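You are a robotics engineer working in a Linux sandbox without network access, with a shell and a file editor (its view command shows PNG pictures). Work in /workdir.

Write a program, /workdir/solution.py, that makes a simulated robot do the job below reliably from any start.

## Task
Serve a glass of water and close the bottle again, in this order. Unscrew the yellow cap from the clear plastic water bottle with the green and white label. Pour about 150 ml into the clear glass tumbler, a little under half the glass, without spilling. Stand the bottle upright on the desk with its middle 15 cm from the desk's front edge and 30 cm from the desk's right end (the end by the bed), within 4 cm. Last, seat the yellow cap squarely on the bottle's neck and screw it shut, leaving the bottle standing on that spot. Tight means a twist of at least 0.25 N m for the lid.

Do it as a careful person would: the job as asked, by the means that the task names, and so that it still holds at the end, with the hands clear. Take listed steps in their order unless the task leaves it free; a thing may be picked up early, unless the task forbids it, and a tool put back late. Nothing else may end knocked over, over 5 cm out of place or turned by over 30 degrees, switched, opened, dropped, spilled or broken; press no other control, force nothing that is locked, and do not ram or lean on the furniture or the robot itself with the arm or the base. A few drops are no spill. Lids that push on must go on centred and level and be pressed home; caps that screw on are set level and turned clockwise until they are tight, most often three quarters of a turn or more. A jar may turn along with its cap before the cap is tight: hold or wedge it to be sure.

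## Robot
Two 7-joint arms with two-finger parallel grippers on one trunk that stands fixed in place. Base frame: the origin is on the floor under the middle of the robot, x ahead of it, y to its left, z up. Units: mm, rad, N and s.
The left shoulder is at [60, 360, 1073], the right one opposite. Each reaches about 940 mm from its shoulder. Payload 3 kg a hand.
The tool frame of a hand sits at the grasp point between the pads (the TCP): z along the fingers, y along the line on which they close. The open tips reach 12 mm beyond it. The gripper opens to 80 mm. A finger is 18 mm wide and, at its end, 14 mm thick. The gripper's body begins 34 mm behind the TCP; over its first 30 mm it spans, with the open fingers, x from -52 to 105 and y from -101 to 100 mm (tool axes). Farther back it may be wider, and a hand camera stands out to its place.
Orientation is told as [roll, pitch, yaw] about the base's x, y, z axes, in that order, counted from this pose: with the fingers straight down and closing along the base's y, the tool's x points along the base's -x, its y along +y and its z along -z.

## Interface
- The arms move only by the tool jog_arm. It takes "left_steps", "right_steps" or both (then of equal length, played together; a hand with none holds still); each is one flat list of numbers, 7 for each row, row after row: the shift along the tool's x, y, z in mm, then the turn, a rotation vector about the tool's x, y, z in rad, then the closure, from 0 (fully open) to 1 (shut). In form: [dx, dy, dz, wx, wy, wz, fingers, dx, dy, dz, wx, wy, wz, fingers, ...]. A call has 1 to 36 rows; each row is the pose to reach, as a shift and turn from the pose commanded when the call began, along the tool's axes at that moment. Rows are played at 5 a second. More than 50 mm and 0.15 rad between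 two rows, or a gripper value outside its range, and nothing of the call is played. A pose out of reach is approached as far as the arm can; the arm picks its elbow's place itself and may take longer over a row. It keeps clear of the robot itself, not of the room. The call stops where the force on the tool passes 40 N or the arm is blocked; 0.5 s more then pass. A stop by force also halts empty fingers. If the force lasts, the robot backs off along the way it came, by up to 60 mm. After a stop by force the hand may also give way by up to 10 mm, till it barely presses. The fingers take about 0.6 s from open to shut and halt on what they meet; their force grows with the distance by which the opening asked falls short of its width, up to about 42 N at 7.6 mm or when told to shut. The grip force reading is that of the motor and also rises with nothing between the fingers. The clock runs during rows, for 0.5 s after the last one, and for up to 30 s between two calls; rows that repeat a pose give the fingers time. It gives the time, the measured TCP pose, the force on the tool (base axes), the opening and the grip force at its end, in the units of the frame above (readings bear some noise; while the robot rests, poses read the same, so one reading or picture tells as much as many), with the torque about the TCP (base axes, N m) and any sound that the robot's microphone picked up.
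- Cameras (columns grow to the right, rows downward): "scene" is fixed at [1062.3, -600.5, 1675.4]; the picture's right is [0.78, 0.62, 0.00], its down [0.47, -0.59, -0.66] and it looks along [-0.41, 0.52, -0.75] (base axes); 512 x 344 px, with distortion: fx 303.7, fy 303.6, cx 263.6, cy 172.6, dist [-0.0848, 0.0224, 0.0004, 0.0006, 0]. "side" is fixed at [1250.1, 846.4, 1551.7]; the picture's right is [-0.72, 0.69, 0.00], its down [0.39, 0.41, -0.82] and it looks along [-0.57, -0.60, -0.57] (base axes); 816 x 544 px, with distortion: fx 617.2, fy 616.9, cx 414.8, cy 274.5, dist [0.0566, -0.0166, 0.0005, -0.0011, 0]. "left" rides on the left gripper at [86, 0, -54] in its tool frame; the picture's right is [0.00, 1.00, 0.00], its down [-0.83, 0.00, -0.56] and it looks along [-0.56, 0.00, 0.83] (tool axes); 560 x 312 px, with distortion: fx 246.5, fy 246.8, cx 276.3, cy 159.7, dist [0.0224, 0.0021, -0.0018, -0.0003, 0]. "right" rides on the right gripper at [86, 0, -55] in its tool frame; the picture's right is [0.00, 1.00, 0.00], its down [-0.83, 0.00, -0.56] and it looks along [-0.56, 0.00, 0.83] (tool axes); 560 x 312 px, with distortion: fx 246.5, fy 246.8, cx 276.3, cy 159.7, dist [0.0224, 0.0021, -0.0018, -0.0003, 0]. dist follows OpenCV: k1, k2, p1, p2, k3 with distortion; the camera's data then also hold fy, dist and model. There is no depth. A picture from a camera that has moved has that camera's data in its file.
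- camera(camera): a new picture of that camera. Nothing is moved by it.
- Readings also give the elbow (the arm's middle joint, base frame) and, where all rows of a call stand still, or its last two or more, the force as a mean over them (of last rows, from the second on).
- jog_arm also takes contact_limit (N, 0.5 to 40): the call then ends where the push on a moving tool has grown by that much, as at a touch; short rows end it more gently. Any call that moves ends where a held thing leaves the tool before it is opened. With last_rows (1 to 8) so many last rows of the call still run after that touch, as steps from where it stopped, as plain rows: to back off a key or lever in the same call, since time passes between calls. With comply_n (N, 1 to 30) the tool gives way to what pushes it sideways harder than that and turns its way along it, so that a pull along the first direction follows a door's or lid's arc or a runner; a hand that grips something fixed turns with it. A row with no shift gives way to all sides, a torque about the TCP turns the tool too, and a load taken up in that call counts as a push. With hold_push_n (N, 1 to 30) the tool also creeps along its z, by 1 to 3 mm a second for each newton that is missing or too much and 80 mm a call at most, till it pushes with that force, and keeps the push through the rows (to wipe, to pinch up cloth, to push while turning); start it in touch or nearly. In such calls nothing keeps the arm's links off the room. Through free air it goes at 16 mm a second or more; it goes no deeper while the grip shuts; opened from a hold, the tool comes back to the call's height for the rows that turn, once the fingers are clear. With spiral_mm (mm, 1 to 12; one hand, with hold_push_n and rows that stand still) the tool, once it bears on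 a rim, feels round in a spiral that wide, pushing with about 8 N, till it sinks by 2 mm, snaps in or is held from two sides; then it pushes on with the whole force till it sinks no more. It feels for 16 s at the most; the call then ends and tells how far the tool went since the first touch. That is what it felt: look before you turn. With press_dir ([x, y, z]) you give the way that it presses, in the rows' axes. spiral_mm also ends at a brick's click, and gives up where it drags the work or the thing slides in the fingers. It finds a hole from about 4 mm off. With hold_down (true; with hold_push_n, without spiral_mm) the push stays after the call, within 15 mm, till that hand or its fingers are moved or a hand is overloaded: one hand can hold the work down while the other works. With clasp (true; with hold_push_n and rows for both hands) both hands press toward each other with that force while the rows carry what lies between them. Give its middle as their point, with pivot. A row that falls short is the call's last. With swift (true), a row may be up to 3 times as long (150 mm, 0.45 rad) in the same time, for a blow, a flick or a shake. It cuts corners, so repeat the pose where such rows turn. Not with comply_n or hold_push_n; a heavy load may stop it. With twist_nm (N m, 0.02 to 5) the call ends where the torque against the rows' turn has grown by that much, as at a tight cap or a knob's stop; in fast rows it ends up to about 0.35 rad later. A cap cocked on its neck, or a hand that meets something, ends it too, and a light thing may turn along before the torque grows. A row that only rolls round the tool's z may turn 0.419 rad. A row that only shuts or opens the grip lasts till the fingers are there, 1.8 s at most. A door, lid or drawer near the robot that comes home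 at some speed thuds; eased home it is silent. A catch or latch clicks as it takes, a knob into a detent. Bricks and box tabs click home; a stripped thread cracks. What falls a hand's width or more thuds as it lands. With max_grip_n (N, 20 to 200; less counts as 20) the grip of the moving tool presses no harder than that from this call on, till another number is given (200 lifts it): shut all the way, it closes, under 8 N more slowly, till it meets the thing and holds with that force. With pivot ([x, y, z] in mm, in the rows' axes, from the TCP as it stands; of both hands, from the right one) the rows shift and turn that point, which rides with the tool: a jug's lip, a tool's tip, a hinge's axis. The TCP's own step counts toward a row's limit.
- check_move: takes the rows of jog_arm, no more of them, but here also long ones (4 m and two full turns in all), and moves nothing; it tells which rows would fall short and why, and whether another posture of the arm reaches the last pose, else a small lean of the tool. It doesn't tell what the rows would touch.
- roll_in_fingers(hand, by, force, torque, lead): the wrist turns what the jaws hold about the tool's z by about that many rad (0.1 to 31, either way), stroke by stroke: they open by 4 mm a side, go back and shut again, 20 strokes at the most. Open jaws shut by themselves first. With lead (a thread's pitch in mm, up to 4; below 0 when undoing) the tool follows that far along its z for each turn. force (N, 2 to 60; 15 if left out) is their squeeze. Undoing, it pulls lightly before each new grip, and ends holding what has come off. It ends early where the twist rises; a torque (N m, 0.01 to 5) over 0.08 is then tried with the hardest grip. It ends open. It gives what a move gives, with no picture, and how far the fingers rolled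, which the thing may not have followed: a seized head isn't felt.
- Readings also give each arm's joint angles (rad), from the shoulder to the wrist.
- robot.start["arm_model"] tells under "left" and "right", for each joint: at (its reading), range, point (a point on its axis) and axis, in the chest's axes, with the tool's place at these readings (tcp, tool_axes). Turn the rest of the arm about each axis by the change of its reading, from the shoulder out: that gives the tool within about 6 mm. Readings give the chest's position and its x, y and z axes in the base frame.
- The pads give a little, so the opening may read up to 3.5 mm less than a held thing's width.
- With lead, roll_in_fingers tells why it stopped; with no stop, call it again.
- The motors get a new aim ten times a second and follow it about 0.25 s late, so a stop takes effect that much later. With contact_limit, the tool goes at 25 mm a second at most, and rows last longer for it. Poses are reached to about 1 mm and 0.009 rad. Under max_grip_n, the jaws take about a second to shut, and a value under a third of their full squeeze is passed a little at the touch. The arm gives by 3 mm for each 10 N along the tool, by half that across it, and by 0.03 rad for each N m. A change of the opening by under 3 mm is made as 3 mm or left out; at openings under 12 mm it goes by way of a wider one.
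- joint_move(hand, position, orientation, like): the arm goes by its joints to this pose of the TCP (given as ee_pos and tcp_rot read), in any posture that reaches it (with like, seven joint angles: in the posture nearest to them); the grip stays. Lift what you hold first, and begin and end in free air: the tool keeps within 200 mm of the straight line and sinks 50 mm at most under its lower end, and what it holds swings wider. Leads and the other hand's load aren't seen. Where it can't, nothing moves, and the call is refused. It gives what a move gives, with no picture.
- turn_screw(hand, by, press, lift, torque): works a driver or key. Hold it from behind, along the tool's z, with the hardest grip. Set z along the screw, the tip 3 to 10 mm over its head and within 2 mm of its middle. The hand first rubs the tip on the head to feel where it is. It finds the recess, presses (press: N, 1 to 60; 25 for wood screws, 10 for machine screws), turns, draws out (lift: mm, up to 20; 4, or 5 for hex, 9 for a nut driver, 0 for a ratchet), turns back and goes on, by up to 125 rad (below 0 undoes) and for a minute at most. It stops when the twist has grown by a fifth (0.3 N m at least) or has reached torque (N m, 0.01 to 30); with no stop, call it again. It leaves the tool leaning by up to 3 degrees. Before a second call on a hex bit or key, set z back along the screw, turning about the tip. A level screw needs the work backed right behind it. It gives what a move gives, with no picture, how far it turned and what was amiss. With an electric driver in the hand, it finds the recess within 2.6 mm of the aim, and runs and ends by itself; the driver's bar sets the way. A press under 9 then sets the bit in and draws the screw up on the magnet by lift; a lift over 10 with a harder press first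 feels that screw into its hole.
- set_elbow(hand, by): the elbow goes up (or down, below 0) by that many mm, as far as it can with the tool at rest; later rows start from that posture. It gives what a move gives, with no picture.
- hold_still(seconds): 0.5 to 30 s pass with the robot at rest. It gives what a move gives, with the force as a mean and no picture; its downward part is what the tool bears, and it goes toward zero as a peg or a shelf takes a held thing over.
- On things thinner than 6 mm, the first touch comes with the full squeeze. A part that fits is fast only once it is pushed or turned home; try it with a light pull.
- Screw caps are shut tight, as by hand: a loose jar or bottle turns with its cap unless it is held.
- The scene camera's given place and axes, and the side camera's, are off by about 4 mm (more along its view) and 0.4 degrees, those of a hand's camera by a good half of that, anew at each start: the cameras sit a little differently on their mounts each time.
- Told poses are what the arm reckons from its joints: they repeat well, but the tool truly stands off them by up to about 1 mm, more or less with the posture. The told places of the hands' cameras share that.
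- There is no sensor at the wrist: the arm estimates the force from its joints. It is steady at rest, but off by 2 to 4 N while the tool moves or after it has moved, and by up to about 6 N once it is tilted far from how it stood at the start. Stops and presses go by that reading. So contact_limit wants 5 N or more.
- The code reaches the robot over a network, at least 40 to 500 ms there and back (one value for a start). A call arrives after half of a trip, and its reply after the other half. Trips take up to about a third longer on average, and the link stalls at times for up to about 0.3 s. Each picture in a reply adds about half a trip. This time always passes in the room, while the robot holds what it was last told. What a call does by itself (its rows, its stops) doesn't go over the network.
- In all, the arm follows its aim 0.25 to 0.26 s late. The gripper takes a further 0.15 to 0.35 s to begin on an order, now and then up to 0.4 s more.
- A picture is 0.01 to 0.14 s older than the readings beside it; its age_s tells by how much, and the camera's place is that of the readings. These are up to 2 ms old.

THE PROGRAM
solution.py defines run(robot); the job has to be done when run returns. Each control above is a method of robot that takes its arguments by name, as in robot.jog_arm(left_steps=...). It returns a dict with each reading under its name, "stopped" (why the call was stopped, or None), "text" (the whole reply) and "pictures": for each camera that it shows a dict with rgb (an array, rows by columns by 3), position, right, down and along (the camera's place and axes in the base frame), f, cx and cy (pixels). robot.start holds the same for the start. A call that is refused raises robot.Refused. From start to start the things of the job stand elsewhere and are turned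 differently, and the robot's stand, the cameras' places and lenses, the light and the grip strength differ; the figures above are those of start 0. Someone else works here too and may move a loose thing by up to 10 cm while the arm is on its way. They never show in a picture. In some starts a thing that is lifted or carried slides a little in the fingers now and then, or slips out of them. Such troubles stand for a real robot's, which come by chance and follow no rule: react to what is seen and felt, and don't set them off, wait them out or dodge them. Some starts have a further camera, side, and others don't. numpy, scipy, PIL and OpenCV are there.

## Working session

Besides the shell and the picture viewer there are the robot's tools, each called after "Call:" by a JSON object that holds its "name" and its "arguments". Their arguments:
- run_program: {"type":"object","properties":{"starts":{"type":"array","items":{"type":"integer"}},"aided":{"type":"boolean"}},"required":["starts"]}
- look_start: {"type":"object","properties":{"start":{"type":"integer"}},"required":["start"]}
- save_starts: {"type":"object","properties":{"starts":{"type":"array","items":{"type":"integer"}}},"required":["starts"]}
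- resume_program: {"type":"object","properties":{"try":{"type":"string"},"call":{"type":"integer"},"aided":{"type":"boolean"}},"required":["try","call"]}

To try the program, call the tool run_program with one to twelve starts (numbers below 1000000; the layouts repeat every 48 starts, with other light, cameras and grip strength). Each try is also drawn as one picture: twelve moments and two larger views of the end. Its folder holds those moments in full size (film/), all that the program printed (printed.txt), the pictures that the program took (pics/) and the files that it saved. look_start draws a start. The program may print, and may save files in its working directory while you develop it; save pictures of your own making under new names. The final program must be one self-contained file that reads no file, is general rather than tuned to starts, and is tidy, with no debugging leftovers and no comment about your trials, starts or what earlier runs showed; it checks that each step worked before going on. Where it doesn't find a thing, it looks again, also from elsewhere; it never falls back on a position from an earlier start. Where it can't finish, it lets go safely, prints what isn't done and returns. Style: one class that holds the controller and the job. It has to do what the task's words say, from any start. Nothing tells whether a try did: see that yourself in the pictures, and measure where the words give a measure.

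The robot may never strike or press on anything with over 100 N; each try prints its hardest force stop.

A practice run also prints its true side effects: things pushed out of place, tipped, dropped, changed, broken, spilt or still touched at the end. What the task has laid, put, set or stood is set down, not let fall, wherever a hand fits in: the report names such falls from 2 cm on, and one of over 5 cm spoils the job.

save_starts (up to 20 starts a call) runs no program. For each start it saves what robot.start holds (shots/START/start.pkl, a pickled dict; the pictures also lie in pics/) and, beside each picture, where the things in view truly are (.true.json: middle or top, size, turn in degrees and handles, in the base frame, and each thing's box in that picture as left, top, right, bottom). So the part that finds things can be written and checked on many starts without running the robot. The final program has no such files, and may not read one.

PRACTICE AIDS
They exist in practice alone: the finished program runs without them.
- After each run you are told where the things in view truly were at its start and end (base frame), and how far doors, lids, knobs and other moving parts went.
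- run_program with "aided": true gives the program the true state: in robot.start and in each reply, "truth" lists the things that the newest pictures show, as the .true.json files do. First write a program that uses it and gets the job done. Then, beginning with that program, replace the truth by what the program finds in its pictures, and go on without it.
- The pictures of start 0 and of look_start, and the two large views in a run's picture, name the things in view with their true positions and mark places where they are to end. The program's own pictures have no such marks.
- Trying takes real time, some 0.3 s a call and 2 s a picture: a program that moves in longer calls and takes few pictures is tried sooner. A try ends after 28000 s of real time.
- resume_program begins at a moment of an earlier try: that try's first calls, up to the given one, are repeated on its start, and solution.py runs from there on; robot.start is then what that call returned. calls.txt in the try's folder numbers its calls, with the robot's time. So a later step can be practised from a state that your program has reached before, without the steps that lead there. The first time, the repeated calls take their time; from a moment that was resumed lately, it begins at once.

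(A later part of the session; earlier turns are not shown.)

```bash
cd /workdir && cat src/d_plan.py
```

```text
    # ---------------------------------------------------------------- planning the left arm

    def heading_at(self, place, skew):
        """The heading that lies so far to the left of the line from the left shoulder to this place."""
        return self.bearing(place - self.shoulder[LEFT][:2]) + skew

    def arm_side(self):
        return np.sign(self.joints(LEFT)[4])

    def posture_on_arrival(self, joints, places, headings, lift=LOW_LIFT):
        """The left arm's postures after it has carried the bottle to each of these places and headings."""
        frames, _, _, tool = self.links(LEFT, joints)
        start, axes = self.held_bottle(tool, frames[6])
        skew = self.wrap(self.bearing(axes[:, 0]) - self.heading_at(start[:2], 0))
        share = np.linspace(0, 1, 9)[1:]
        route = start[:2] + share[:, None] * (places[:, None] - start[:2])
        skews = skew + share * (self.wrap(headings - self.heading_at(places, 0))[:, None] - skew)
        return self.follow(LEFT, joints, *self.upright_pose(route, self.heading_at(route, skews), lift))[0][:, -1]

    def approach_poses(self, place, heading):
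        """The way to the standing bottle: high up behind it, down to its height, and at it."""
        at_bottle, axes = self.upright_pose(place, heading)
        behind = at_bottle - np.append(115 * self.way(heading), -10)
        return [(behind - np.append(90 * self.way(heading), -225), axes), (behind, axes), (at_bottle, axes)]

    def plan_grasp(self, side):
        """The best heading for taking the bottle: (room, heading, first posture, last posture)."""
        skews = np.radians(np.arange(14, 76, 6))
        headings = self.heading_at(self.bottle, -side * skews)
        ways = [self.approach_poses(self.bottle, heading) for heading in headings]
        postures = np.array([self.side_posture(side, *way[1]) for way in ways])
        rises = [self.line(way[1], way[0], 5) for way in ways]
        postures = self.follow(LEFT, postures, *map(np.array, zip(*rises)))[0][:, -1]
        room, along = self.rate(LEFT, postures, *map(np.array, zip(*[self.chain(way, 6) for way in ways])))
        best = np.argmax(np.minimum(room, 22) - 8 * np.abs(skews - 0.6))
        return room[best], headings[best], postures[best], along[best, -1]

    def plan_stand(self, joints, places, costs):
        """The best of these places, and a heading, for standing the bottle: (room, place, heading, posture)."""
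        skews = -np.sign(joints[4]) * np.radians(np.arange(12, 60, 5))
        index = np.repeat(np.arange(len(places)), len(skews))
        skews, places, costs = np.tile(skews, len(places)), places[index], costs[index]
        headings = self.heading_at(places, skews)
        postures = self.posture_on_arrival(joints, places, headings)
        lifts = np.array([LOW_LIFT, LOW_LIFT / 2, 0.0, 0.0])
        poses = self.upright_pose(places[:, None], np.repeat(headings[:, None], len(lifts), 1), lifts)
        room, along = self.rate(LEFT, postures, *poses, loaded=True)
        best = np.argmax(np.minimum(room, 10) * 3 + np.minimum(room, 22) * 0.5 - costs - 4 * np.abs(np.abs(skews) - 0.5))
        return room[best], places[best], headings[best], along[best, -1]

    def cap_in_reach(self, places, spare=0.0):
        return np.linalg.norm(places - self.shoulder[RIGHT][:2], axis=-1) < 776 - spare

    def plan_free_spot(self, suits):
        """A free place near the bottle's own that suits, and a heading: (room, place, heading, posture)."""
        grid = np.array(list(itertools.product(np.arange(55, FREE_DEPTH - 40, 35), np.arange(200, 1000, 35))))
        places = np.vstack([self.bottle, self.corner + grid])
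        places = places[suits(places) & (np.linalg.norm(places - self.glass, axis=1) > 115)]
        if not len(places):
            raise RuntimeError("there is no free place for the bottle")
        return self.plan_stand(self.joints(LEFT), places, np.linalg.norm(places - self.bottle, axis=1) / 40)

    def plan_final_spot(self, joints):
        """The place nearest to the one asked for where both hands reach the bottle, clear of the glass."""
        rings = [radius * self.way(np.arange(count) * 2 * np.pi / count)
                 for radius, count in ((0, 1), (9, 8), (17, 12), (25, 16), (SPOT_LEEWAY, 20))]
        offsets = np.concatenate(rings)
        offsets = offsets[self.cap_in_reach(self.corner + SPOT_FROM_CORNER + offsets)]
        if not len(offsets):
            raise RuntimeError("the right hand cannot reach the bottle's spot")
        return self.plan_stand(joints, self.corner + SPOT_FROM_CORNER + offsets, (offsets ** 2).sum(1) / 90)

    def pour_poses(self, plan, tilts):
        """The left tool's poses, and the lip's heights, as the bottle tips to its left towards the glass.

        The plan holds the hand's heading, the way of the tip from that heading, and how far the lip keeps
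        to the hand's side of the glass's middle.
        """
        heading, veer, aside = plan
        grid = np.radians(np.arange(0, 101, 2))
        tips = self.turn(2, heading + veer) @ self.turn(1, grid) @ self.turn(2, -veer)
        lip = np.append(MOUTH_RADIUS * self.way(veer), BOTTLE_HEIGHT)
        back = np.interp(np.degrees(grid), [0, 24, 52], [92, 70, 12])
        over_desk = np.arccos(np.clip((self.glass[0] - self.corner[0] - 52 - aside) / back[0], -1, 1))
        first = heading + veer if abs(heading + veer) > over_desk else over_desk
        towards = np.interp(np.degrees(grid), [0, 44], [first, heading + veer])
        lips = self.glass - back[:, None] * self.way(towards) + aside * self.way(towards + np.pi / 2)
        feet = self.at_height(lips, 0) - tips @ lip
        balls = np.concatenate([self.placed(BOTTLE_BALLS, feet, tips),
                                self.placed(HAND_BALLS, *self.hold_pose(feet, tips))], 1)
        beside = np.maximum(np.linalg.norm(balls[..., :2] - self.glass, axis=-1) - GLASS_RIM - 1, 0)
        reach = (balls[..., 3] + 11) ** 2 - beside ** 2
        over_glass = np.where(reach > 0, DESK_Z + GLASS_HEIGHT + np.sqrt(np.abs(reach)), 0)
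        heights = (np.maximum(over_glass, self.floor_under(balls) + balls[..., 3] + 16) - balls[..., 2]).max(1)
        heights = np.maximum(heights, GLASS_HEIGHT + 20)
        heights[0] = max(heights[0], BOTTLE_HEIGHT + LOW_LIFT)
        heights = (heights[None] - 110 * np.abs(grid[:, None] - grid[None])).max(1)
        feet[:, 2] += heights
        feet = np.stack([np.interp(tilts, grid, column) for column in feet.T], -1)
        tips = self.turn(2, heading + veer) @ self.turn(1, tilts) @ self.turn(2, -veer)
        return (*self.hold_pose(feet, tips), np.interp(tilts, grid, heights))

    def plan_pour(self, joints):
        """The best way to tip the bottle over the glass: (room, plan, postures)."""
        skews = -np.sign(joints[4]) * np.radians(np.arange(5, 80, 7))
        plans = np.array([(self.heading_at(self.glass, skew), veer, aside) for skew in skews
                          for veer in np.radians([70, 80, 90]) for aside in (0, 7, 14)])
        tilts = np.radians(np.arange(0, 97, 6))
        positions, axes, heights = map(np.array, zip(*[self.pour_poses(plan, tilts) for plan in plans]))
        feet = self.held_bottle(positions[:, 0], axes[:, 0])[0]
        postures = self.posture_on_arrival(joints, feet[:, :2], plans[:, 0])
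        room, along = self.rate(LEFT, postures, positions, axes, loaded=True)
        fall = heights[:, tilts > 1.25].mean(1) - GLASS_HEIGHT
        costs = fall / 8 + plans[:, 2] / 4 + 10 * np.abs(plans[:, 1] - np.radians(80)) + heights[:, 0] / 3
        best = np.argmax(3 * np.minimum(room, 10) - costs)
        return room[best], plans[best], along[best]

    def plan_route(self, place, heading):
        """The held bottle's way to a place, low and round the glass if it can: (positions, axes, postures)."""
        start = self.held_bottle(*self.commanded[LEFT])[0]
        skew = self.wrap(self.heading - self.heading_at(start[:2], 0))
        end_skew = self.wrap(heading - self.heading_at(place, 0))
        ring = np.concatenate([self.glass + radius * self.way(np.arange(12) * np.pi / 6) for radius in (108, 150)])
        ring = ring[ring[:, 0] < self.corner[0] + FREE_DEPTH - 25]
        detours = [[]] + [[a] for a in ring] + [[a, b] for a in ring for b in ring if 40 < np.linalg.norm(a - b) < 160]
        routes, lengths = map(np.array, zip(*[self.polyline([start[:2], *detour, place], 25)
                                              for detour in detours + [[]]]))
        lifts = np.append(np.full(len(detours), LOW_LIFT), HIGH_LIFT)
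        headings = self.heading_at(routes, np.linspace(skew, end_skew, 25))
        positions, axes = self.upright_pose(routes, headings, lifts[:, None])
        room, postures = self.rate(LEFT, self.joints(LEFT), positions, axes, loaded=True)
        off_desk = np.maximum(self.corner[0] + 35 - routes[..., 0], 0).max(1)
        best = np.argmax(3 * np.minimum(room, 10) + 0.5 * np.minimum(room, 22) - lengths / 60 - lifts / 3 - off_desk / 2)
        if room[best] < 0:
            raise RuntimeError("there is no way to carry the bottle past the glass")
        return positions[best], axes[best], postures[best]

    def plan_retreat(self):
        """The open left hand's way back and up, away from the standing bottle."""
        position, axes = self.commanded[LEFT]
        back = np.append(-self.way(self.bearing(axes[:, 2])), 0)
        ways = [[(position + first * back + rise * UP, axes), (position + second * back + 130 * UP, axes),
                 (position + last * back + 230 * UP, axes)]
                for first, rise in ((15, 0), (30, 10), (60, 10)) for second in (60, 100) for last in (110, 180)]
        paths = [self.chain([(position, axes), *way], 5) for way in ways]
        room = self.rate(LEFT, self.joints(LEFT), *map(np.array, zip(*paths)))[0]
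        return ways[np.argmax(np.minimum(room, 14) + 0.05 * np.arange(len(ways)))]

    def choose_side(self):
        """The side to which the left wrist is best bent for the whole job."""
        scores = {}
        for side in (1, -1):
            room, _, _, posture = self.plan_grasp(side)
            later = self.plan_pour(posture)[0], self.plan_final_spot(posture)[0]
            scores[side] = 100 * min(room, 4) + sum(min(value, 10) for value in (room, *later)) + side
        return max(scores, key=scores.get)

    # ---------------------------------------------------------------- planning the right arm

    def left_side_balls(self, postures=None):
        """What the right arm keeps clear of: the left arm in these postures, and the bottle."""
        postures = np.atleast_2d(self.joints(LEFT) if postures is None else postures)
        balls = [self.arm_balls(LEFT, postures).reshape(-1, 4)]
        if self.holding:
            frames, _, _, tool = self.links(LEFT, postures)
            balls.append(self.placed(BOTTLE_BALLS, *self.held_bottle(tool, frames[6])).reshape(-1, 4))
        elif self.bottle is not None:
            balls.append(self.placed(BOTTLE_BALLS, self.at_height(self.bottle, 0), np.eye(3)))
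        return np.concatenate(balls)

    def right_attitude(self):
        """The right tool's yaw, counted as its wrist is wound, and its lean."""
        position, axes = self.commanded[RIGHT]
        wound = self.bearing(position - self.shoulder[RIGHT]) - self.joints(RIGHT)[6]
        yaw = wound + self.wrap(self.bearing(axes[:, 1]) - np.pi / 2 - wound)
        return yaw, np.arctan2(axes[:2, 2] @ self.way(yaw), -axes[2, 2])

    def cap_yaws(self):
        """Yaws at which the right camera sees the neck past the left hand and the wrist can turn both ways."""
        middle = self.bearing(self.bottle - self.shoulder[RIGHT][:2]) + 0.4
        yaws = middle + self.wrap(self.heading + np.radians([90, -90, 120, -120, 60, -60]) - middle)
        return yaws[np.argsort(np.abs(yaws - middle) + [0, 0, 0.8, 0.8, 1.0, 1.0])]

    @staticmethod
    def pinch_height(lean):
        """The tool's height at which its finger tips just clear the desk."""
        return 12 * np.cos(lean) + 9 * abs(np.sin(lean)) + 1.5

    def right_turns(self, yaw, lean, shares):
        """The right tool's axes at these shares of its way to a yaw and a lean."""
        own_yaw, own_lean = self.right_attitude()
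        return self.from_above(own_yaw + shares * (yaw - own_yaw), own_lean + shares * (lean - own_lean))

    def right_ways(self, goals):
        """For each goal (position, yaw, lean) the right hand's best way there: (room, ways, last postures)."""
        position = self.commanded[RIGHT][0]
        home = self.shoulder[RIGHT] + [470, 60, 90]
        shares = np.array([0.1, 0.5, 0.9, 1.0])
        ways = []
        for goal, yaw, lean in goals:
            level = max(position[2], goal[2], DESK_Z + 290)
            rise, drop = np.append(position[:2], level), np.append(goal[:2], level)
            for corners in (position + shares[:, None] * (goal - position), (rise, (rise + drop) / 2, drop, goal),
                            (rise, home, drop, goal)):
                ways.append(list(zip(corners, self.right_turns(yaw, lean, shares))))
        paths = [self.chain([self.commanded[RIGHT], *way], 6) for way in ways]
        room, postures = self.rate(RIGHT, self.joints(RIGHT), *map(np.array, zip(*paths)), avoid=self.left_side_balls())
        best = 3 * np.arange(len(goals)) + np.argmax(np.minimum(room.reshape(-1, 3), 20) - [0, 1, 2], 1)
        return room[best], [ways[i] for i in best], postures[best, -1]

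    def plan_cap_route(self, goal, yaws, lean=0.0):
        """The held cap's way to a point: over the desk, beside the glass, and low but for near the bottle."""
        start = self.commanded[RIGHT][0]
        shares = np.linspace(0, 1, 25)
        vias = [(start[:2] + goal[:2]) / 2] + [np.array([self.corner[0] + depth, y]) for depth in (55, 110, 170, 230)
                                               for y in ((start[1] + goal[1]) / 2, self.glass[1])]
        paths, costs = [], []
        for via, low, (rank, yaw) in itertools.product(vias, (40, 85, 150), enumerate(yaws)):
            route, length = self.polyline([start[:2], via, goal[:2]], len(shares))
            heights = DESK_Z + low + 1.1 * np.maximum(290 - np.linalg.norm(route - self.bottle, axis=1), 0)
            heights = np.minimum(heights, max(start[2], goal[2], DESK_Z + low))
            positions = np.vstack([start, np.column_stack([route, heights]), goal])
            paths.append((positions, self.right_turns(yaw, lean, np.concatenate([[0], shares, [1]]))))
            from_edge = (route - self.corner).min(1)
            from_glass = np.linalg.norm(route - self.glass, axis=1)
            costs.append(length / 40 + low / 15 + rank + np.maximum(80 - from_edge, 0).mean() / 2
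                         + np.maximum(110 - from_glass, 0).mean())
        room = self.rate(RIGHT, self.joints(RIGHT), *map(np.array, zip(*paths)), avoid=self.left_side_balls())[0]
        best = np.argmax(6 * np.minimum(room, 6) + np.minimum(room, 16) - np.array(costs))
        if room[best] < -4:
            raise RuntimeError("there is no way to carry the cap")
        return paths[best]

    def plan_pick(self, leans):
        """The right hand's way to over the cap on the desk, with one of these leans: (way, yaw, lean), or None."""
        yaws = self.cap_yaws()[0] + np.radians([0, 30, -30, 60, -60, 90, -90, 120, -120, 150, -150, 180, -180])
        for lean in leans:
            axes = self.from_above(yaws, lean)
            backs = np.array([LOOK_HEIGHT - CAP_HEIGHT / 2, 18, 3])
            positions = self.at_height(self.cap, self.pinch_height(lean) + 3) - backs[:, None] * axes[:, None, :, 2]
            room, ways, postures = self.right_ways([(position, yaw, lean) for position, yaw in zip(positions[:, 0], yaws)])
            room = np.minimum(room, self.rate(RIGHT, postures, positions, np.repeat(axes[:, None], len(backs), 1),
                                              avoid=self.left_side_balls())[0])
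            best = np.argmax(np.minimum(room, 4) - 0.05 * np.arange(len(yaws)))
            if room[best] > 1:
                return ways[best], yaws[best], lean
        return None

    def plan_flip(self):
        """The right hand's way to over the cap, and the yaw at which it has most room to swing there."""
        yaws = np.radians(np.arange(-135, 226, 15))
        room, ways, postures = self.right_ways([(self.at_height(self.cap, 54), yaw, FLIP_LEANS[0]) for yaw in yaws])
        swing = np.linspace(*FLIP_LEANS, 10)
        axes = self.from_above(yaws[:, None], np.tile(np.append(swing, swing[::-1]), 2))
        positions = np.broadcast_to(self.at_height(self.cap, 30), axes.shape[:-1])
        room = np.minimum(room, self.rate(RIGHT, postures, positions, axes, avoid=self.left_side_balls())[0])
        best = np.argmax(np.minimum(room, 13) - np.abs(yaws - self.right_attitude()[0]) / 2)
        if room[best] < 0:
            raise RuntimeError("there is no room to turn the cap over")
        return ways[best], yaws[best]

    def plan_cap_rest(self):
        """A place for the cap that is well on the desk, and away from the glass, the bottle and its spot."""
        places = self.corner + np.array(list(itertools.product(np.arange(70, 170, 15), np.arange(90, 600, 15))))
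        costs = (np.maximum(190 - np.linalg.norm(places - self.glass, axis=1), 0)
                 + np.maximum(190 - np.linalg.norm(places - self.bottle, axis=1), 0)
                 + np.maximum(places[:, 1] - self.corner[1] - SPOT_FROM_CORNER[1] + 170, 0)
                 + np.maximum(130 - (places - self.corner), 0).sum(1) / 3 + 200 * ~self.cap_in_reach(places, 60))
        return places[np.argmin(costs)]

    def plan_view(self, target, elevation, distance, left_postures=None, unlike=()):
        """A way to a pose from which the right camera sees a point well while the left arm takes these postures."""
        yaws, elevations, distances = np.array(list(itertools.product(
            np.radians(np.arange(-90, 181, 22.5)), elevation + np.array([-0.12, 0, 0.2]),
            distance * np.array([1, 1.3, 1.7, 2.2])))).T
        leans = np.radians(60) - elevations  # keeps the point clear of the fingers in the picture
        axes = self.from_above(yaws, leans)
        cameras = target + distances[:, None] * np.column_stack([-np.cos(elevations)[:, None] * self.way(yaws),
                                                                 np.sin(elevations)])
        positions = cameras - axes @ CAMERA_PLACE
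        obstacles = self.left_side_balls(left_postures)
        sight = self.gap_to_rays(target, cameras, obstacles)
        costs = (12 * distances / distance + 20 * np.abs(elevations - elevation) + np.maximum(42 - sight, 0)
                 + 3 * np.maximum(15 - sight, 0) + np.linalg.norm(positions - self.commanded[RIGHT][0], axis=1) / 150)
        for camera in unlike:
            costs += np.maximum(200 - np.linalg.norm(cameras - camera, axis=1), 0) / 5
        wrists = positions - 207 * axes[..., 2]
        hands = self.placed(HAND_BALLS, positions, axes)
        possible = ((np.linalg.norm(wrists - self.shoulder[RIGHT], axis=1) < 790) & (self.gap_to_desk(hands) > 15)
                    & (self.gap_between(hands, obstacles) > 25))
        chosen = np.flatnonzero(possible)[np.argsort(costs[possible])[:40]]
        if len(chosen):
            room, ways, postures = self.right_ways([(positions[i], yaws[i], leans[i]) for i in chosen])
            room = np.minimum(room, self.gap_between(self.arm_balls(RIGHT, postures), obstacles) - 15)
            best = np.argmax(np.where(room > 4, np.minimum(room, 12) - costs[chosen], -np.inf))
            if room[best] > 4:
                return ways[best]
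        return None
```

```bash
cd /workdir && cat src/e_see.py
```

```text
    # ---------------------------------------------------------------- seeing

    @staticmethod
    def project(picture, points):
        """The pixels (column, row) at which these points appear."""
        offsets = points - picture["position"]
        depth = np.maximum(offsets @ picture["along"], 1.0)
        x, y = np.clip(offsets @ picture["right"] / depth, -3, 3), np.clip(offsets @ picture["down"] / depth, -3, 3)
        k1, k2, p1, p2, k3 = picture.get("dist", np.zeros(5))
        r2 = x * x + y * y
        gain = 1 + r2 * (k1 + r2 * (k2 + r2 * k3))
        x, y = x * gain + 2 * p1 * x * y + p2 * (r2 + 2 * x * x), y * gain + p1 * (r2 + 2 * y * y) + 2 * p2 * x * y
        return np.stack([picture["cx"] + picture["f"] * x, picture["cy"] + picture.get("fy", picture["f"]) * y], -1)

    @staticmethod
    def sample(image, pixels):
        """An image's values at these pixels; 0 outside of it."""
        flat = pixels.reshape(-1, 2).astype(np.float32)
        grid = np.concatenate([flat, np.zeros((-len(flat) % 1024, 2), np.float32)]).reshape(-1, 1024, 2)
        values = cv2.remap(image, grid, None, cv2.INTER_LINEAR, borderMode=cv2.BORDER_CONSTANT)
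        return values.reshape((-1,) + image.shape[2:])[:len(flat)].reshape(pixels.shape[:-1] + image.shape[2:])

    @staticmethod
    def log_colours(picture, blur=0.7, dark=25):
        return np.log(cv2.GaussianBlur(picture["rgb"].astype(np.float32), (0, 0), blur) + dark)

    @staticmethod
    def grid(centre, reach, step):
        spans = [np.arange(-int(r / s), int(r / s) + 1) * s for r, s in np.broadcast(reach, step + 0 * centre)]
        return centre + np.stack(np.meshgrid(*spans, indexing="ij"), -1).reshape(-1, len(centre))

    def search(self, score, candidates, step, peaks=1):
        """Refines the best few of these candidates, which lie a step apart. Returns the winner and its score."""
        values = np.concatenate([score(part) for part in np.array_split(candidates, 1 + len(candidates) // 4000)])
        found = []
        for _ in range(peaks):
            best = candidates[np.argmax(values)]
            values = np.where((np.abs(candidates - best) < 3.5 * step).all(1), -np.inf, values)
            for fine in (step / 2, step / 5, step / 15):
                near = self.grid(best, 2.1 * fine, fine)
                scores = score(near)
                best = near[np.argmax(scores)]
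            found.append((best, scores.max()))
        return max(found, key=lambda result: result[1])

    def across(self, image, curves, offsets):
        """An image's values on curves (pixels), and so many pixels to their outer side. Outside of it: nan."""
        normals = np.gradient(curves, axis=1)[..., ::-1] * [-1, 1]
        normals /= np.maximum(np.linalg.norm(normals, axis=-1, keepdims=True), 1e-6)
        inside = ((curves > 2) & (curves < np.array(image.shape[1::-1]) - 3)).all(-1)
        return [np.where(inside, self.sample(image, curves + np.reshape(offset, (-1, 1, 1)) * normals), np.nan)
                for offset in offsets]

    def arcs(self, picture, places, radius, heights, degrees):
        """Level arcs round these places, as pixels. Their angles count from the side that faces the camera."""
        facing = self.bearing(picture["position"][:2] - places)[:, None]
        return self.project(picture, self.at_height(places[:, None] + radius * self.way(facing + np.radians(degrees)),
                                                    heights))

    def pixels_per_mm(self, picture, places, height):
        return picture["f"] / np.maximum((self.at_height(places, height) - picture["position"]) @ picture["along"], 40)

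    def see_corner(self, picture):
        """The desk's front right corner, where its warm and light colours end, and how clear it is (0 to 1)."""
        red, _, blue = np.moveaxis(self.log_colours(picture, dark=10), -1, 0)
        warm = np.clip((red - blue - np.percentile(red - blue, 15) - 0.12) / 0.15, 0, 1)
        desk = warm * np.clip((red - np.percentile(red[warm > 0.9], 75) + 1.15) / 0.3, 0, 1)
        along = np.arange(15, 200, 8.0)
        edges = np.concatenate([along[:, None] * [1, 0], along[:, None] * [0, 1]])
        inward = np.repeat([[0, 1], [1, 0]], len(along), 0)

        def score(corners):
            return sum(np.sign(depth) * self.sample(desk, self.project(
                picture, self.at_height(corners[:, None] + edges + depth * inward, 0))).mean(1)
                for depth in (-16, -4, 4, 16)) / 2

        return self.search(score, self.grid(np.array([650.0, -480.0]), 220, 6.0), 6.0)

    def see_glass(self, pictures, places):
        """The one of these places (2 mm apart) at which the glass's dark lines show best, and how well (0 to 1)."""
        lines = ((GLASS_RIM, GLASS_HEIGHT, np.linspace(0, 360, 49), 2.4, 0.74),
                 (GLASS_FOOT, 0, np.linspace(-50, 50, 11), 3.4, 0.19),
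                 (WELL_RADII[0] + 1.5, WELL_FLOOR - 1.5, np.linspace(135, 225, 9), 2.4, 0.07))
        results = []
        for picture in pictures:
            red = self.log_colours(picture, 0.3, 15)[..., 0]

            def score(places):
                total = 0
                for radius, height, degrees, width, weight in lines:
                    width = np.hypot(1.5, width * self.pixels_per_mm(picture, places, height))
                    inner, on, outer = self.across(red, self.arcs(picture, places, radius, height, degrees),
                                                   (-width, 0, width))
                    dip = (np.clip(inner - on, -0.15, 0.15) + np.clip(outer - on, -0.15, 0.15)) / 0.3
                    total = total + weight * np.nan_to_num(np.maximum(dip, -0.5)).mean(1)
                return total

            results.append(self.search(score, places, 2.0, peaks=6))
        return max(results, key=lambda result: result[1])

    def yellowness(self, picture, low, high):
        """From 0 to 1 as a pixel's colour goes from low to high on a scale where cloth is 0.1 and the cap 1.2."""
        red, green, blue = np.moveaxis(self.log_colours(picture, dark=6), -1, 0)
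        share = np.minimum((green - blue - 1.5 * (red - green) - low) / (high - low), (red - green - 0.02) / 0.1)
        return cv2.GaussianBlur(np.clip(share, 0, 1), (0, 0), 0.7)

    def fit_round(self, picture, place, radius, heights, degrees, score):
        """Shifts and scales a curve round a place till it scores best. Returns the new place and the score."""
        def scaled(fits):
            curves = self.arcs(picture, fits[:, :2], radius, heights, degrees)
            middles = self.project(picture, self.at_height(fits[:, None, :2], np.mean(heights)))
            return score(middles + (curves - middles) * (1 + fits[:, 2, None, None] / radius))

        step = np.array([0.6, 0.6, 0.3])
        fit, value = self.search(scaled, self.grid(np.append(place, 0), [5, 5, 1.3], step), step)
        return fit[:2], value

    def see_cap(self, picture, places, bottom, top):
        """The one of these places (3 mm apart) where a level cap between these heights shows best, and how well."""
        yellow, colours = self.yellowness(picture, 0.3, 1.0), self.log_colours(picture)
        degrees = np.linspace(-180, 180, 49)
        heights = np.interp(np.abs(degrees), [65, 95], [bottom + 0.3, top - 0.3])

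        def contrast(curves, width):
            inner, outer = self.across(yellow, curves, (-width, width))
            return np.nan_to_num(inner - outer).mean(1)

        def rough(places):
            return contrast(self.arcs(picture, places, CAP_RADIUS, heights, degrees),
                            np.maximum(2.6, 2.2 * self.pixels_per_mm(picture, places, top)))

        def fine(curves):
            sides = [self.across(channel, curves, (-1, 1)) for channel in cv2.split(colours)]
            edges = np.linalg.norm([inner - outer for inner, outer in sides], axis=0)
            return 0.5 * contrast(curves, 1.5) + np.nan_to_num(np.tanh(edges / 0.4)).mean(1)

        place, clearness = self.search(rough, places, 3.0, peaks=4)
        return self.fit_round(picture, place, CAP_RADIUS, heights, degrees, fine)[0], clearness

    def see_hollow(self, picture, place):
        """Whether the cap on the desk lies open side up: then its rim is lighter than what lies just inside it."""
        red = self.log_colours(picture, 0.5, 10)[..., 0]
        rings = np.array([self.sample(red, self.arcs(picture, place[None], CAP_RADIUS - inset, CAP_HEIGHT,
                                                     np.arange(0, 360, 10))) for inset in np.linspace(1.2, 8, 9)])
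        return np.median(rings[:3].max(0) - rings[2:].min(0)) > 0.17

    def see_ring(self, picture, guess):
        """The place of the open bottle's neck, by the near half of its yellow ring, and how well it shows."""
        yellow = self.yellowness(picture, 0.05, 0.8)
        shape = CAP_RADIUS - 0.8, (RING_BOTTOM + RING_TOP) / 2, np.linspace(-100, 100, 41)
        width = 2.6 * self.pixels_per_mm(picture, guess, RING_TOP)

        def ridge(curves):
            inner, on, outer = self.across(yellow, curves, (-width, 0, width))
            return np.nan_to_num(on - np.maximum(inner, outer)).mean(1)

        place = self.search(lambda places: ridge(self.arcs(picture, places, *shape)), self.grid(guess, 16, 1.0), 1.0)[0]
        return self.fit_round(picture, place, *shape, ridge)

    def see_gap(self, picture, place):
        """How much of the bare neck shows above its yellow ring, up to the cap."""
        heights = np.arange(RING_BOTTOM - 9, RING_BOTTOM + 25, 0.25)
        curves = self.arcs(picture, np.tile(place, (len(heights), 1)), CAP_RADIUS - 0.5, heights[:, None],
                           np.linspace(-35, 35, 15))
        yellow = np.median(self.sample(self.yellowness(picture, 0.25, 0.7), curves), 1)
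        ring = np.argmax(yellow[:72] > 0.6)
        return 0.25 * (1 - yellow[ring + 4:ring + 60]).sum() if yellow[ring] > 0.6 else np.inf

    def see_label(self, picture, feet, step):
        """The one of these points at which the bottle's foot is, by its label's green lower edge, and how surely."""
        red, green, blue = np.moveaxis(self.log_colours(picture, dark=10), -1, 0)
        band = np.clip((green - np.maximum(red, blue) - 0.06) / 0.35, 0, 1)

        def score(feet, margin):
            towards = picture["position"][:2] - feet[:, :2]
            visible = np.arccos(LABEL_RADIUS / np.maximum(np.linalg.norm(towards, axis=1), 1.2 * LABEL_RADIUS))

            def greenness(shares, inset, heights):
                around = self.way(self.bearing(towards)[:, None] + visible[:, None] * shares)
                points = self.at_height(feet[:, None, :2] + (LABEL_RADIUS - inset) * around,
                                        feet[:, 2:] - DESK_Z + LABEL_BOTTOM + np.reshape(heights, (-1, 1, 1)))
                return self.sample(band, self.project(picture, points)).max(0).mean(1)

            front, ends, heights = np.linspace(-0.9, 0.9, 21), np.array([-1, 1]), (2, 10, 14)
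            return (greenness(front, 0, margin) - greenness(front, 0, -margin)
                    + greenness(ends, margin, heights) - greenness(ends, -margin, heights)) / 2

        foot, clearness = self.search(lambda feet: score(feet, 1.6), feet, step, peaks=3)
        return self.search(lambda feet: score(feet, 0.7), self.grid(foot, 2.1 * step, step / 4), step / 4)[0], clearness

    def far_wall(self, picture, first):
        """The glass's far wall, unrolled: a row for each of LEVELS, as bright as it would be in the first picture."""
        around = self.way(self.bearing(self.glass - picture["position"][:2]) + np.radians(np.linspace(-50, 50, 41)))
        radii = np.interp(LEVELS, [WELL_FLOOR, GLASS_HEIGHT], WELL_RADII)
        points = self.at_height(self.glass + radii[:, None, None] * around, LEVELS[:, None])
        colours = self.log_colours(picture)
        gain = np.median((colours - self.log_colours(first))[::4, ::4], axis=(0, 1))
        return self.sample(colours, self.project(picture, points)) - gain

    @staticmethod
    def water_level(wall, dry_wall, first_level, last_level):
        """How high the water stands: up to there the far wall looks otherwise than it did when it was dry."""
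        changed = np.clip((np.linalg.norm(wall - dry_wall, axis=-1) - 0.11) / 0.06, -1, 1).mean(1)
        wet = np.cumsum(changed * (LEVELS > max(first_level, WELL_FLOOR - 3))) / 2
        wet[(LEVELS < last_level - 3) | (LEVELS > max(last_level, WELL_FLOOR) + 18)] = -np.inf
        return LEVELS[np.argmax(wet)] - 1 if wet.max() > 1 else first_level

    @staticmethod
    def volume(level):
        """The millilitres in the glass at this level."""
        low, high = WELL_RADII[0], np.interp(level, [WELL_FLOOR, GLASS_HEIGHT], WELL_RADII)
        return np.pi * max(level - WELL_FLOOR, 0) * (low * low + low * high + high * high) / 3000
```

```bash
cd /workdir && sed -n 1,290p src/f_job.py
```

```text
    # ---------------------------------------------------------------- finding things

    def go_right(self, position, yaws, lean=0.0):
        """Brings the right hand to a place, with the first of these yaws that leaves it room. Tells if it could."""
        room, ways, _ = self.right_ways([(position, yaw, lean) for yaw in yaws])
        best = np.argmax(np.minimum(room, 10) - 0.1 * np.arange(len(yaws)))
        if room[best] > 0:
            self.travel(RIGHT, *ways[best], speed=240, turn_speed=0.7)
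        return room[best] > 0

    def park_right(self):
        if not self.go_right(self.shoulder[RIGHT] + [540, -20, 20], [0.9, 0.0, 1.8], 0.25):
            raise RuntimeError("the right hand finds no free way")

    def go_to_view(self, place, height, elevation, distance, **wishes):
        """Brings the right camera to where it sees a point. Tells if it could."""
        way = self.plan_view(self.at_height(place, height), elevation, distance, **wishes)
        if way is not None:
            self.travel(RIGHT, *way, speed=240, turn_speed=0.7)
        return way is not None

    def look_down(self, hand, view):
        self.travel(hand, (np.array(view[:3], float), self.from_above(view[3])), speed=240, turn_speed=0.7)
        return self.picture(hand)

    def desk_places(self, step):
        return self.grid(self.corner + [155.0, 620.0], [145, 610], step)

    def find_corner(self):
        for view in CORNER_VIEWS:
            corner, clearness = self.see_corner(self.look_down(RIGHT, view))
            if clearness > 0.7:
                self.corner = corner - EDGE_SHADE
                return
        raise RuntimeError("the desk's corner is not to be seen")

    def find_bottle(self, pictures):
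        """Adds pictures from the left hand to these till one of them shows the bottle's cap."""
        for view in DESK_VIEWS[LEFT]:
            pictures.append(self.look_down(LEFT, view))
            place, clearness = max((self.see_cap(picture, self.desk_places(3.0), RING_BOTTOM, CAP_TOP)
                                    for picture in pictures), key=lambda result: result[1])
            if clearness > 0.55:
                self.bottle = place
                self.travel(LEFT, (self.shoulder[LEFT] + [440, 60, 127], self.from_above(0)), speed=240)
                return
        raise RuntimeError("the bottle is not to be seen")

    def find_glass(self, pictures=()):
        """Looks at the glass's likeliest place from several sides, till two looks agree. Tells if they did."""
        places = self.desk_places(2.0)
        places = places[np.linalg.norm(places - self.bottle, axis=1) > 60]
        if pictures:
            self.glass = self.see_glass(pictures, places)[0]
        finds, cameras = [], []
        for elevation, distance in ((0.95, 290), (0.95, 290), (1.1, 290), (0.85, 260), (1.1, 360), (0.95, 290)):
            if not self.go_to_view(self.glass, 50, elevation, distance, unlike=cameras):
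                continue
            picture = self.picture(RIGHT)
            cameras.append(picture["position"])
            place, clearness = self.see_glass([picture], self.grid(self.glass, 10, 2.0))
            rival, rival_clearness = self.see_glass([picture], places)
            if rival_clearness > max(clearness + 0.15, 0.55):
                finds, place, clearness = [], rival, rival_clearness
            if clearness > 0.42:
                finds.append((place, clearness))
                self.glass = np.average([find[0] for find in finds], 0, [find[1] ** 2 for find in finds])
            if len(finds) > 1 and sum(find[1] for find in finds) > 1.15:
                return True
        return False

    def survey(self):
        pictures = [self.look_down(RIGHT, DESK_VIEWS[RIGHT][0])]
        self.find_corner()
        self.find_bottle(pictures)
        further_views = list(DESK_VIEWS[RIGHT][1:])
        while not self.find_glass(pictures):
            if not further_views:
                raise RuntimeError("the glass is not to be seen")
            *position, yaw = further_views.pop(0)
            self.go_right(np.array(position, float), [yaw])
            pictures = [self.picture(RIGHT)]

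    def stand_by(self, postures):
        """Takes the right hand out of the way of the left arm in these postures, to where it sees the glass."""
        if not self.go_to_view(self.glass, 50, 0.95, 290, left_postures=postures):
            self.park_right()

    def watch_water(self, postures):
        """Takes the right hand to where it sees the glass from the side while the left arm takes these postures."""
        if not any(self.go_to_view(self.glass, 50, elevation, 240, left_postures=postures) for elevation in (0.45, 0.65)):
            raise RuntimeError("there is no place from which to watch the water")

    def glass_stays(self, take_view, postures):
        """Takes a view of the empty glass and tells if it stands where it stood. If not, it is sought anew."""
        known = self.glass
        take_view(postures)
        if self.poured:
            return True
        picture = self.picture(RIGHT)
        rim = self.at_height(known + GLASS_RIM * self.way(np.arange(12) * np.pi / 6), GLASS_HEIGHT)
        in_sight = np.mean(self.gap_to_rays(rim, picture["position"], self.left_side_balls()) > 3)
        if in_sight > 0.55 and self.see_glass([picture], self.grid(known, 6, 2.0))[1] < 0.42 * in_sight:
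            if not self.find_glass():
                raise RuntimeError("the glass is no longer to be seen")
            take_view(postures)
        return np.linalg.norm(self.glass - known) < 9

    def sight_bottle(self, reach):
        """Sees from the open left hand where the bottle stands. Tells if it did."""
        step = np.array([2.0, 2.0, 1.5])
        foot, clearness = self.see_label(self.picture(LEFT),
                                         self.grid(self.at_height(self.bottle, 0), [reach, reach, 3], step), step)
        if clearness > 0.55:
            self.bottle = foot[:2]
        return clearness > 0.55

    def sight_held_bottle(self, guess, reach, step):
        """Where the label shows the foot (ahead, left, up) from where the left hand should hold it, and how well."""
        picture = self.picture(LEFT)
        foot, axes = self.held_bottle(*self.pose(LEFT))
        picture.update({name: picture[name] @ axes for name in ("right", "down", "along")},
                       position=(picture["position"] - foot) @ axes + (DESK_Z - self.slide) * UP)
        foot, clearness = self.see_label(picture, self.grid(guess + DESK_Z * UP, reach, step), step)
        return foot - DESK_Z * UP, clearness

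    def sight_cap(self, reach):
        """Looks for the cap on the desk round its last place. Returns the picture if it shows there, else None."""
        picture = self.picture(RIGHT)
        places = self.desk_places(3.0)
        places = np.vstack([self.cap, places[np.linalg.norm(places - self.cap, axis=1) < reach]])
        place, clearness = self.see_cap(picture, places, 0, CAP_HEIGHT)
        if clearness < (0.32 if reach < 50 else 0.45):
            return None
        self.cap = place
        return picture

    def find_cap(self, offsets):
        """Seeks the cap so far to the left of its last place. Returns which side of it is up, or None."""
        last, cameras = self.cap, []
        for offset in offsets:
            target = np.clip(last + [0, offset], self.corner + 60, self.corner + [FREE_DEPTH - 60, 900])
            if self.go_to_view(target, 0, 1.1, 330, unlike=cameras):
                cameras.append(self.commanded[RIGHT][0] + self.commanded[RIGHT][1] @ CAMERA_PLACE)
                picture = self.sight_cap(600) and self.go_to_view(self.cap, 0, 1.0, 200) and self.sight_cap(20)
                if picture:
                    return "open" if self.see_hollow(picture, self.cap) else "top"
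        self.cap = last
        return None

    def sight_shut_cap(self):
        """The place of the cap on the bottle, how well it shows, and its gap to the ring."""
        picture = self.picture(RIGHT)
        place, clearness = self.see_cap(picture, self.grid(self.bottle, 15, 3.0), RING_BOTTOM, CAP_TOP)
        return place, clearness, self.see_gap(picture, place if clearness > 0.3 else self.bottle)

    def centre_over_cap(self):
        """Looks at the cap on the bottle with the hand turned several ways, which tells how its camera is off."""
        position = self.at_height(self.bottle, (RING_BOTTOM + CAP_TOP) / 2 + LOOK_HEIGHT)
        main_yaw = self.cap_yaws()[0]
        side = 1 if self.right_attitude()[0] > main_yaw else -1
        rows, places = [], []
        for turn in (1.5, 0, -1.5, -0.8, 0.8):
            if self.go_right(position, [main_yaw + side * turn]):
                place, clearness, _ = self.sight_shut_cap()
                if clearness > 0.5:
                    rows.append(np.hstack([np.eye(2), self.pose(RIGHT)[1][:2, :2]]))
                    places.append(place)
            if len(rows) > 1 and np.linalg.cond(np.vstack(rows)) < 3.5:
                fit = np.linalg.lstsq(np.vstack(rows), np.concatenate(places), rcond=None)[0]
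                self.mount_error[RIGHT][:2] += fit[2:]
                return fit[:2]
        raise RuntimeError("the cap on the bottle is not to be seen")

    # ---------------------------------------------------------------- handling the bottle

    def take_bottle(self):
        for _ in range(4):
            room, self.heading, first, last = self.plan_grasp(self.choose_side())
            if room < -4:
                raise RuntimeError("the left hand has no room to take the bottle")
            high, behind, _ = self.approach_poses(self.bottle, self.heading)
            postures = np.array([(self.joints(LEFT) + first) / 2, first, (first + last) / 2, last])
            if not self.glass_stays(self.stand_by, postures):
                continue
            self.swing(LEFT, high, first)
            self.travel(LEFT, behind)
            expected = self.bottle
            seen = self.sight_bottle(120)
            if seen and np.linalg.norm(self.bottle - expected) < 16:
                self.close_in(55)
                return
            self.travel(LEFT, high)
            if not seen:
                self.park_right()
                self.swing(LEFT, (np.array(DESK_VIEWS[LEFT][0][:3], float), self.from_above(0)), self.start_joints)
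                self.find_bottle([])
        raise RuntimeError("the bottle is not where it was seen")

    def close_in(self, distance):
        """Brings the open left hand round the standing bottle from so far behind it, looking as it nears, and grips."""
        for short, reach in ((distance, 50), (min(distance, 14), 14), (0, 0)):
            position, axes = self.upright_pose(self.bottle, self.heading)
            self.travel(LEFT, (position - np.append(short * self.way(self.heading), 0), axes), speed=60)
            if reach and not (self.sight_bottle(reach) or self.sight_bottle(2 * reach)):
                raise RuntimeError("the bottle does not stand before the left hand")
        self.grip(LEFT, 1.0, BOTTLE_GRIP_N)
        self.holding = self.holds_bottle()
        if not self.holding:
            raise RuntimeError("the left hand missed the bottle")
        self.first_hold = self.sight_held_bottle(np.array([6.0, 0, 0]), [8, 6, 4], np.full(3, 1.5))[0]

    def check_hold(self):
        """Sees how far the bottle has sunk in the fingers. Tells if it is still held well."""
        foot, clearness = self.sight_held_bottle(self.first_hold, [0, 3, 13], np.array([0.01, 1.5, 1.0]))
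        if clearness < 0.4 or not self.holds_bottle():
            return False
        self.slide = max(self.first_hold[2] - foot[2], 0.0)
        if not self.tilt:  # the hanging bottle is in the middle of the fingers, whatever the camera says
            self.mount_error[LEFT][1] += 0.7 * foot[1]
            self.first_hold[1] = 0.3 * foot[1]
        return self.slide < (9 if self.tilt else 4.5)

    def set_down(self):
        """Lowers the upright bottle till it stands."""
        foot, axes = self.held_bottle(*self.commanded[LEFT])
        self.bottle, self.heading = foot[:2], self.bearing(axes[:, 0])
        if foot[2] > DESK_Z + LOW_LIFT + 5:
            self.move(LEFT, self.upright_pose(self.bottle, self.heading, LOW_LIFT), speed=45)
        for _ in range(2):
            self.move(LEFT, self.upright_pose(self.bottle, self.heading, -6), speed=15, contact_limit=5)
            if self.held_bottle(*self.pose(LEFT))[0][2] < DESK_Z + 3:
                break

    def release_bottle(self):
        self.grip(LEFT, 0.0)
        self.holding, self.slide = False, 0.0

    def regrip(self):
        """Stands the bottle where it is, lets it settle by itself, and takes it afresh."""
        self.set_down()
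        self.release_bottle()
        position, axes = self.upright_pose(self.bottle, self.heading)
        distances = np.array([55.0, 40, 25, 10, 0])
        backs = np.append(self.way(self.heading), 0) * distances[:, None]
        room = self.rate(LEFT, self.joints(LEFT), np.repeat((position - backs)[:, None], 2, 1),
                         np.broadcast_to(axes, (len(distances), 2, 3, 3)))[0]
        best = np.argmax(np.minimum(room, 6) + distances / 100)
        self.shift(LEFT, -backs[best], speed=45)
        self.close_in(distances[best])

    def walk(self, positions, axes):
        """Takes the bottle along a path in short steps, feeling after each if the fingers still have it."""
        run = np.append(0, np.cumsum(np.linalg.norm(np.diff(positions, axis=0), axis=1) + 1e-3))
        stops = np.linspace(0, run[-1], 1 + int(np.ceil(run[-1] / CARRY_STEP)))
        poses = zip(np.stack([np.interp(stops, run, column) for column in positions.T], -1),
                    Slerp(run, Rotation.from_matrix(axes))(stops).as_matrix())
        slipped = False
        for pose in poses:
            opening = self.opening(LEFT)
            slipped |= bool(self.move(LEFT, pose, speed=52, turn_speed=0.3)) or self.opening(LEFT) < opening - 3.2
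            foot = self.held_bottle(*pose)[0][:2]
            if slipped and foot[0] > self.corner[0] + 25 and np.linalg.norm(foot - self.glass) > 78:
                break
        return not slipped

    def carry(self, place, heading):
        """Carries the bottle to over a place. If it slips on the way, it is stood and taken afresh."""
        for _ in range(6):
            positions, axes, postures = self.plan_route(place, heading)
            if not self.glass_stays(self.stand_by, postures[::3]):
                return False
            if self.walk(positions, axes) and self.check_hold():
                self.bottle, self.heading = place, heading
                return True
            self.regrip()
        raise RuntimeError("the bottle keeps slipping")

    def bring_to(self, planner):
        """Carries the bottle to the place that a planner picks, and picks anew if the glass was moved meanwhile."""
        for _ in range(3):
            room, place, heading, _ = planner()
            if room < -2:
                raise RuntimeError("there is no room to stand the bottle")
            if self.carry(place, heading):
                return
        raise RuntimeError("the glass keeps being moved")

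    def tip(self, tilt, speed, turn_speed):
```

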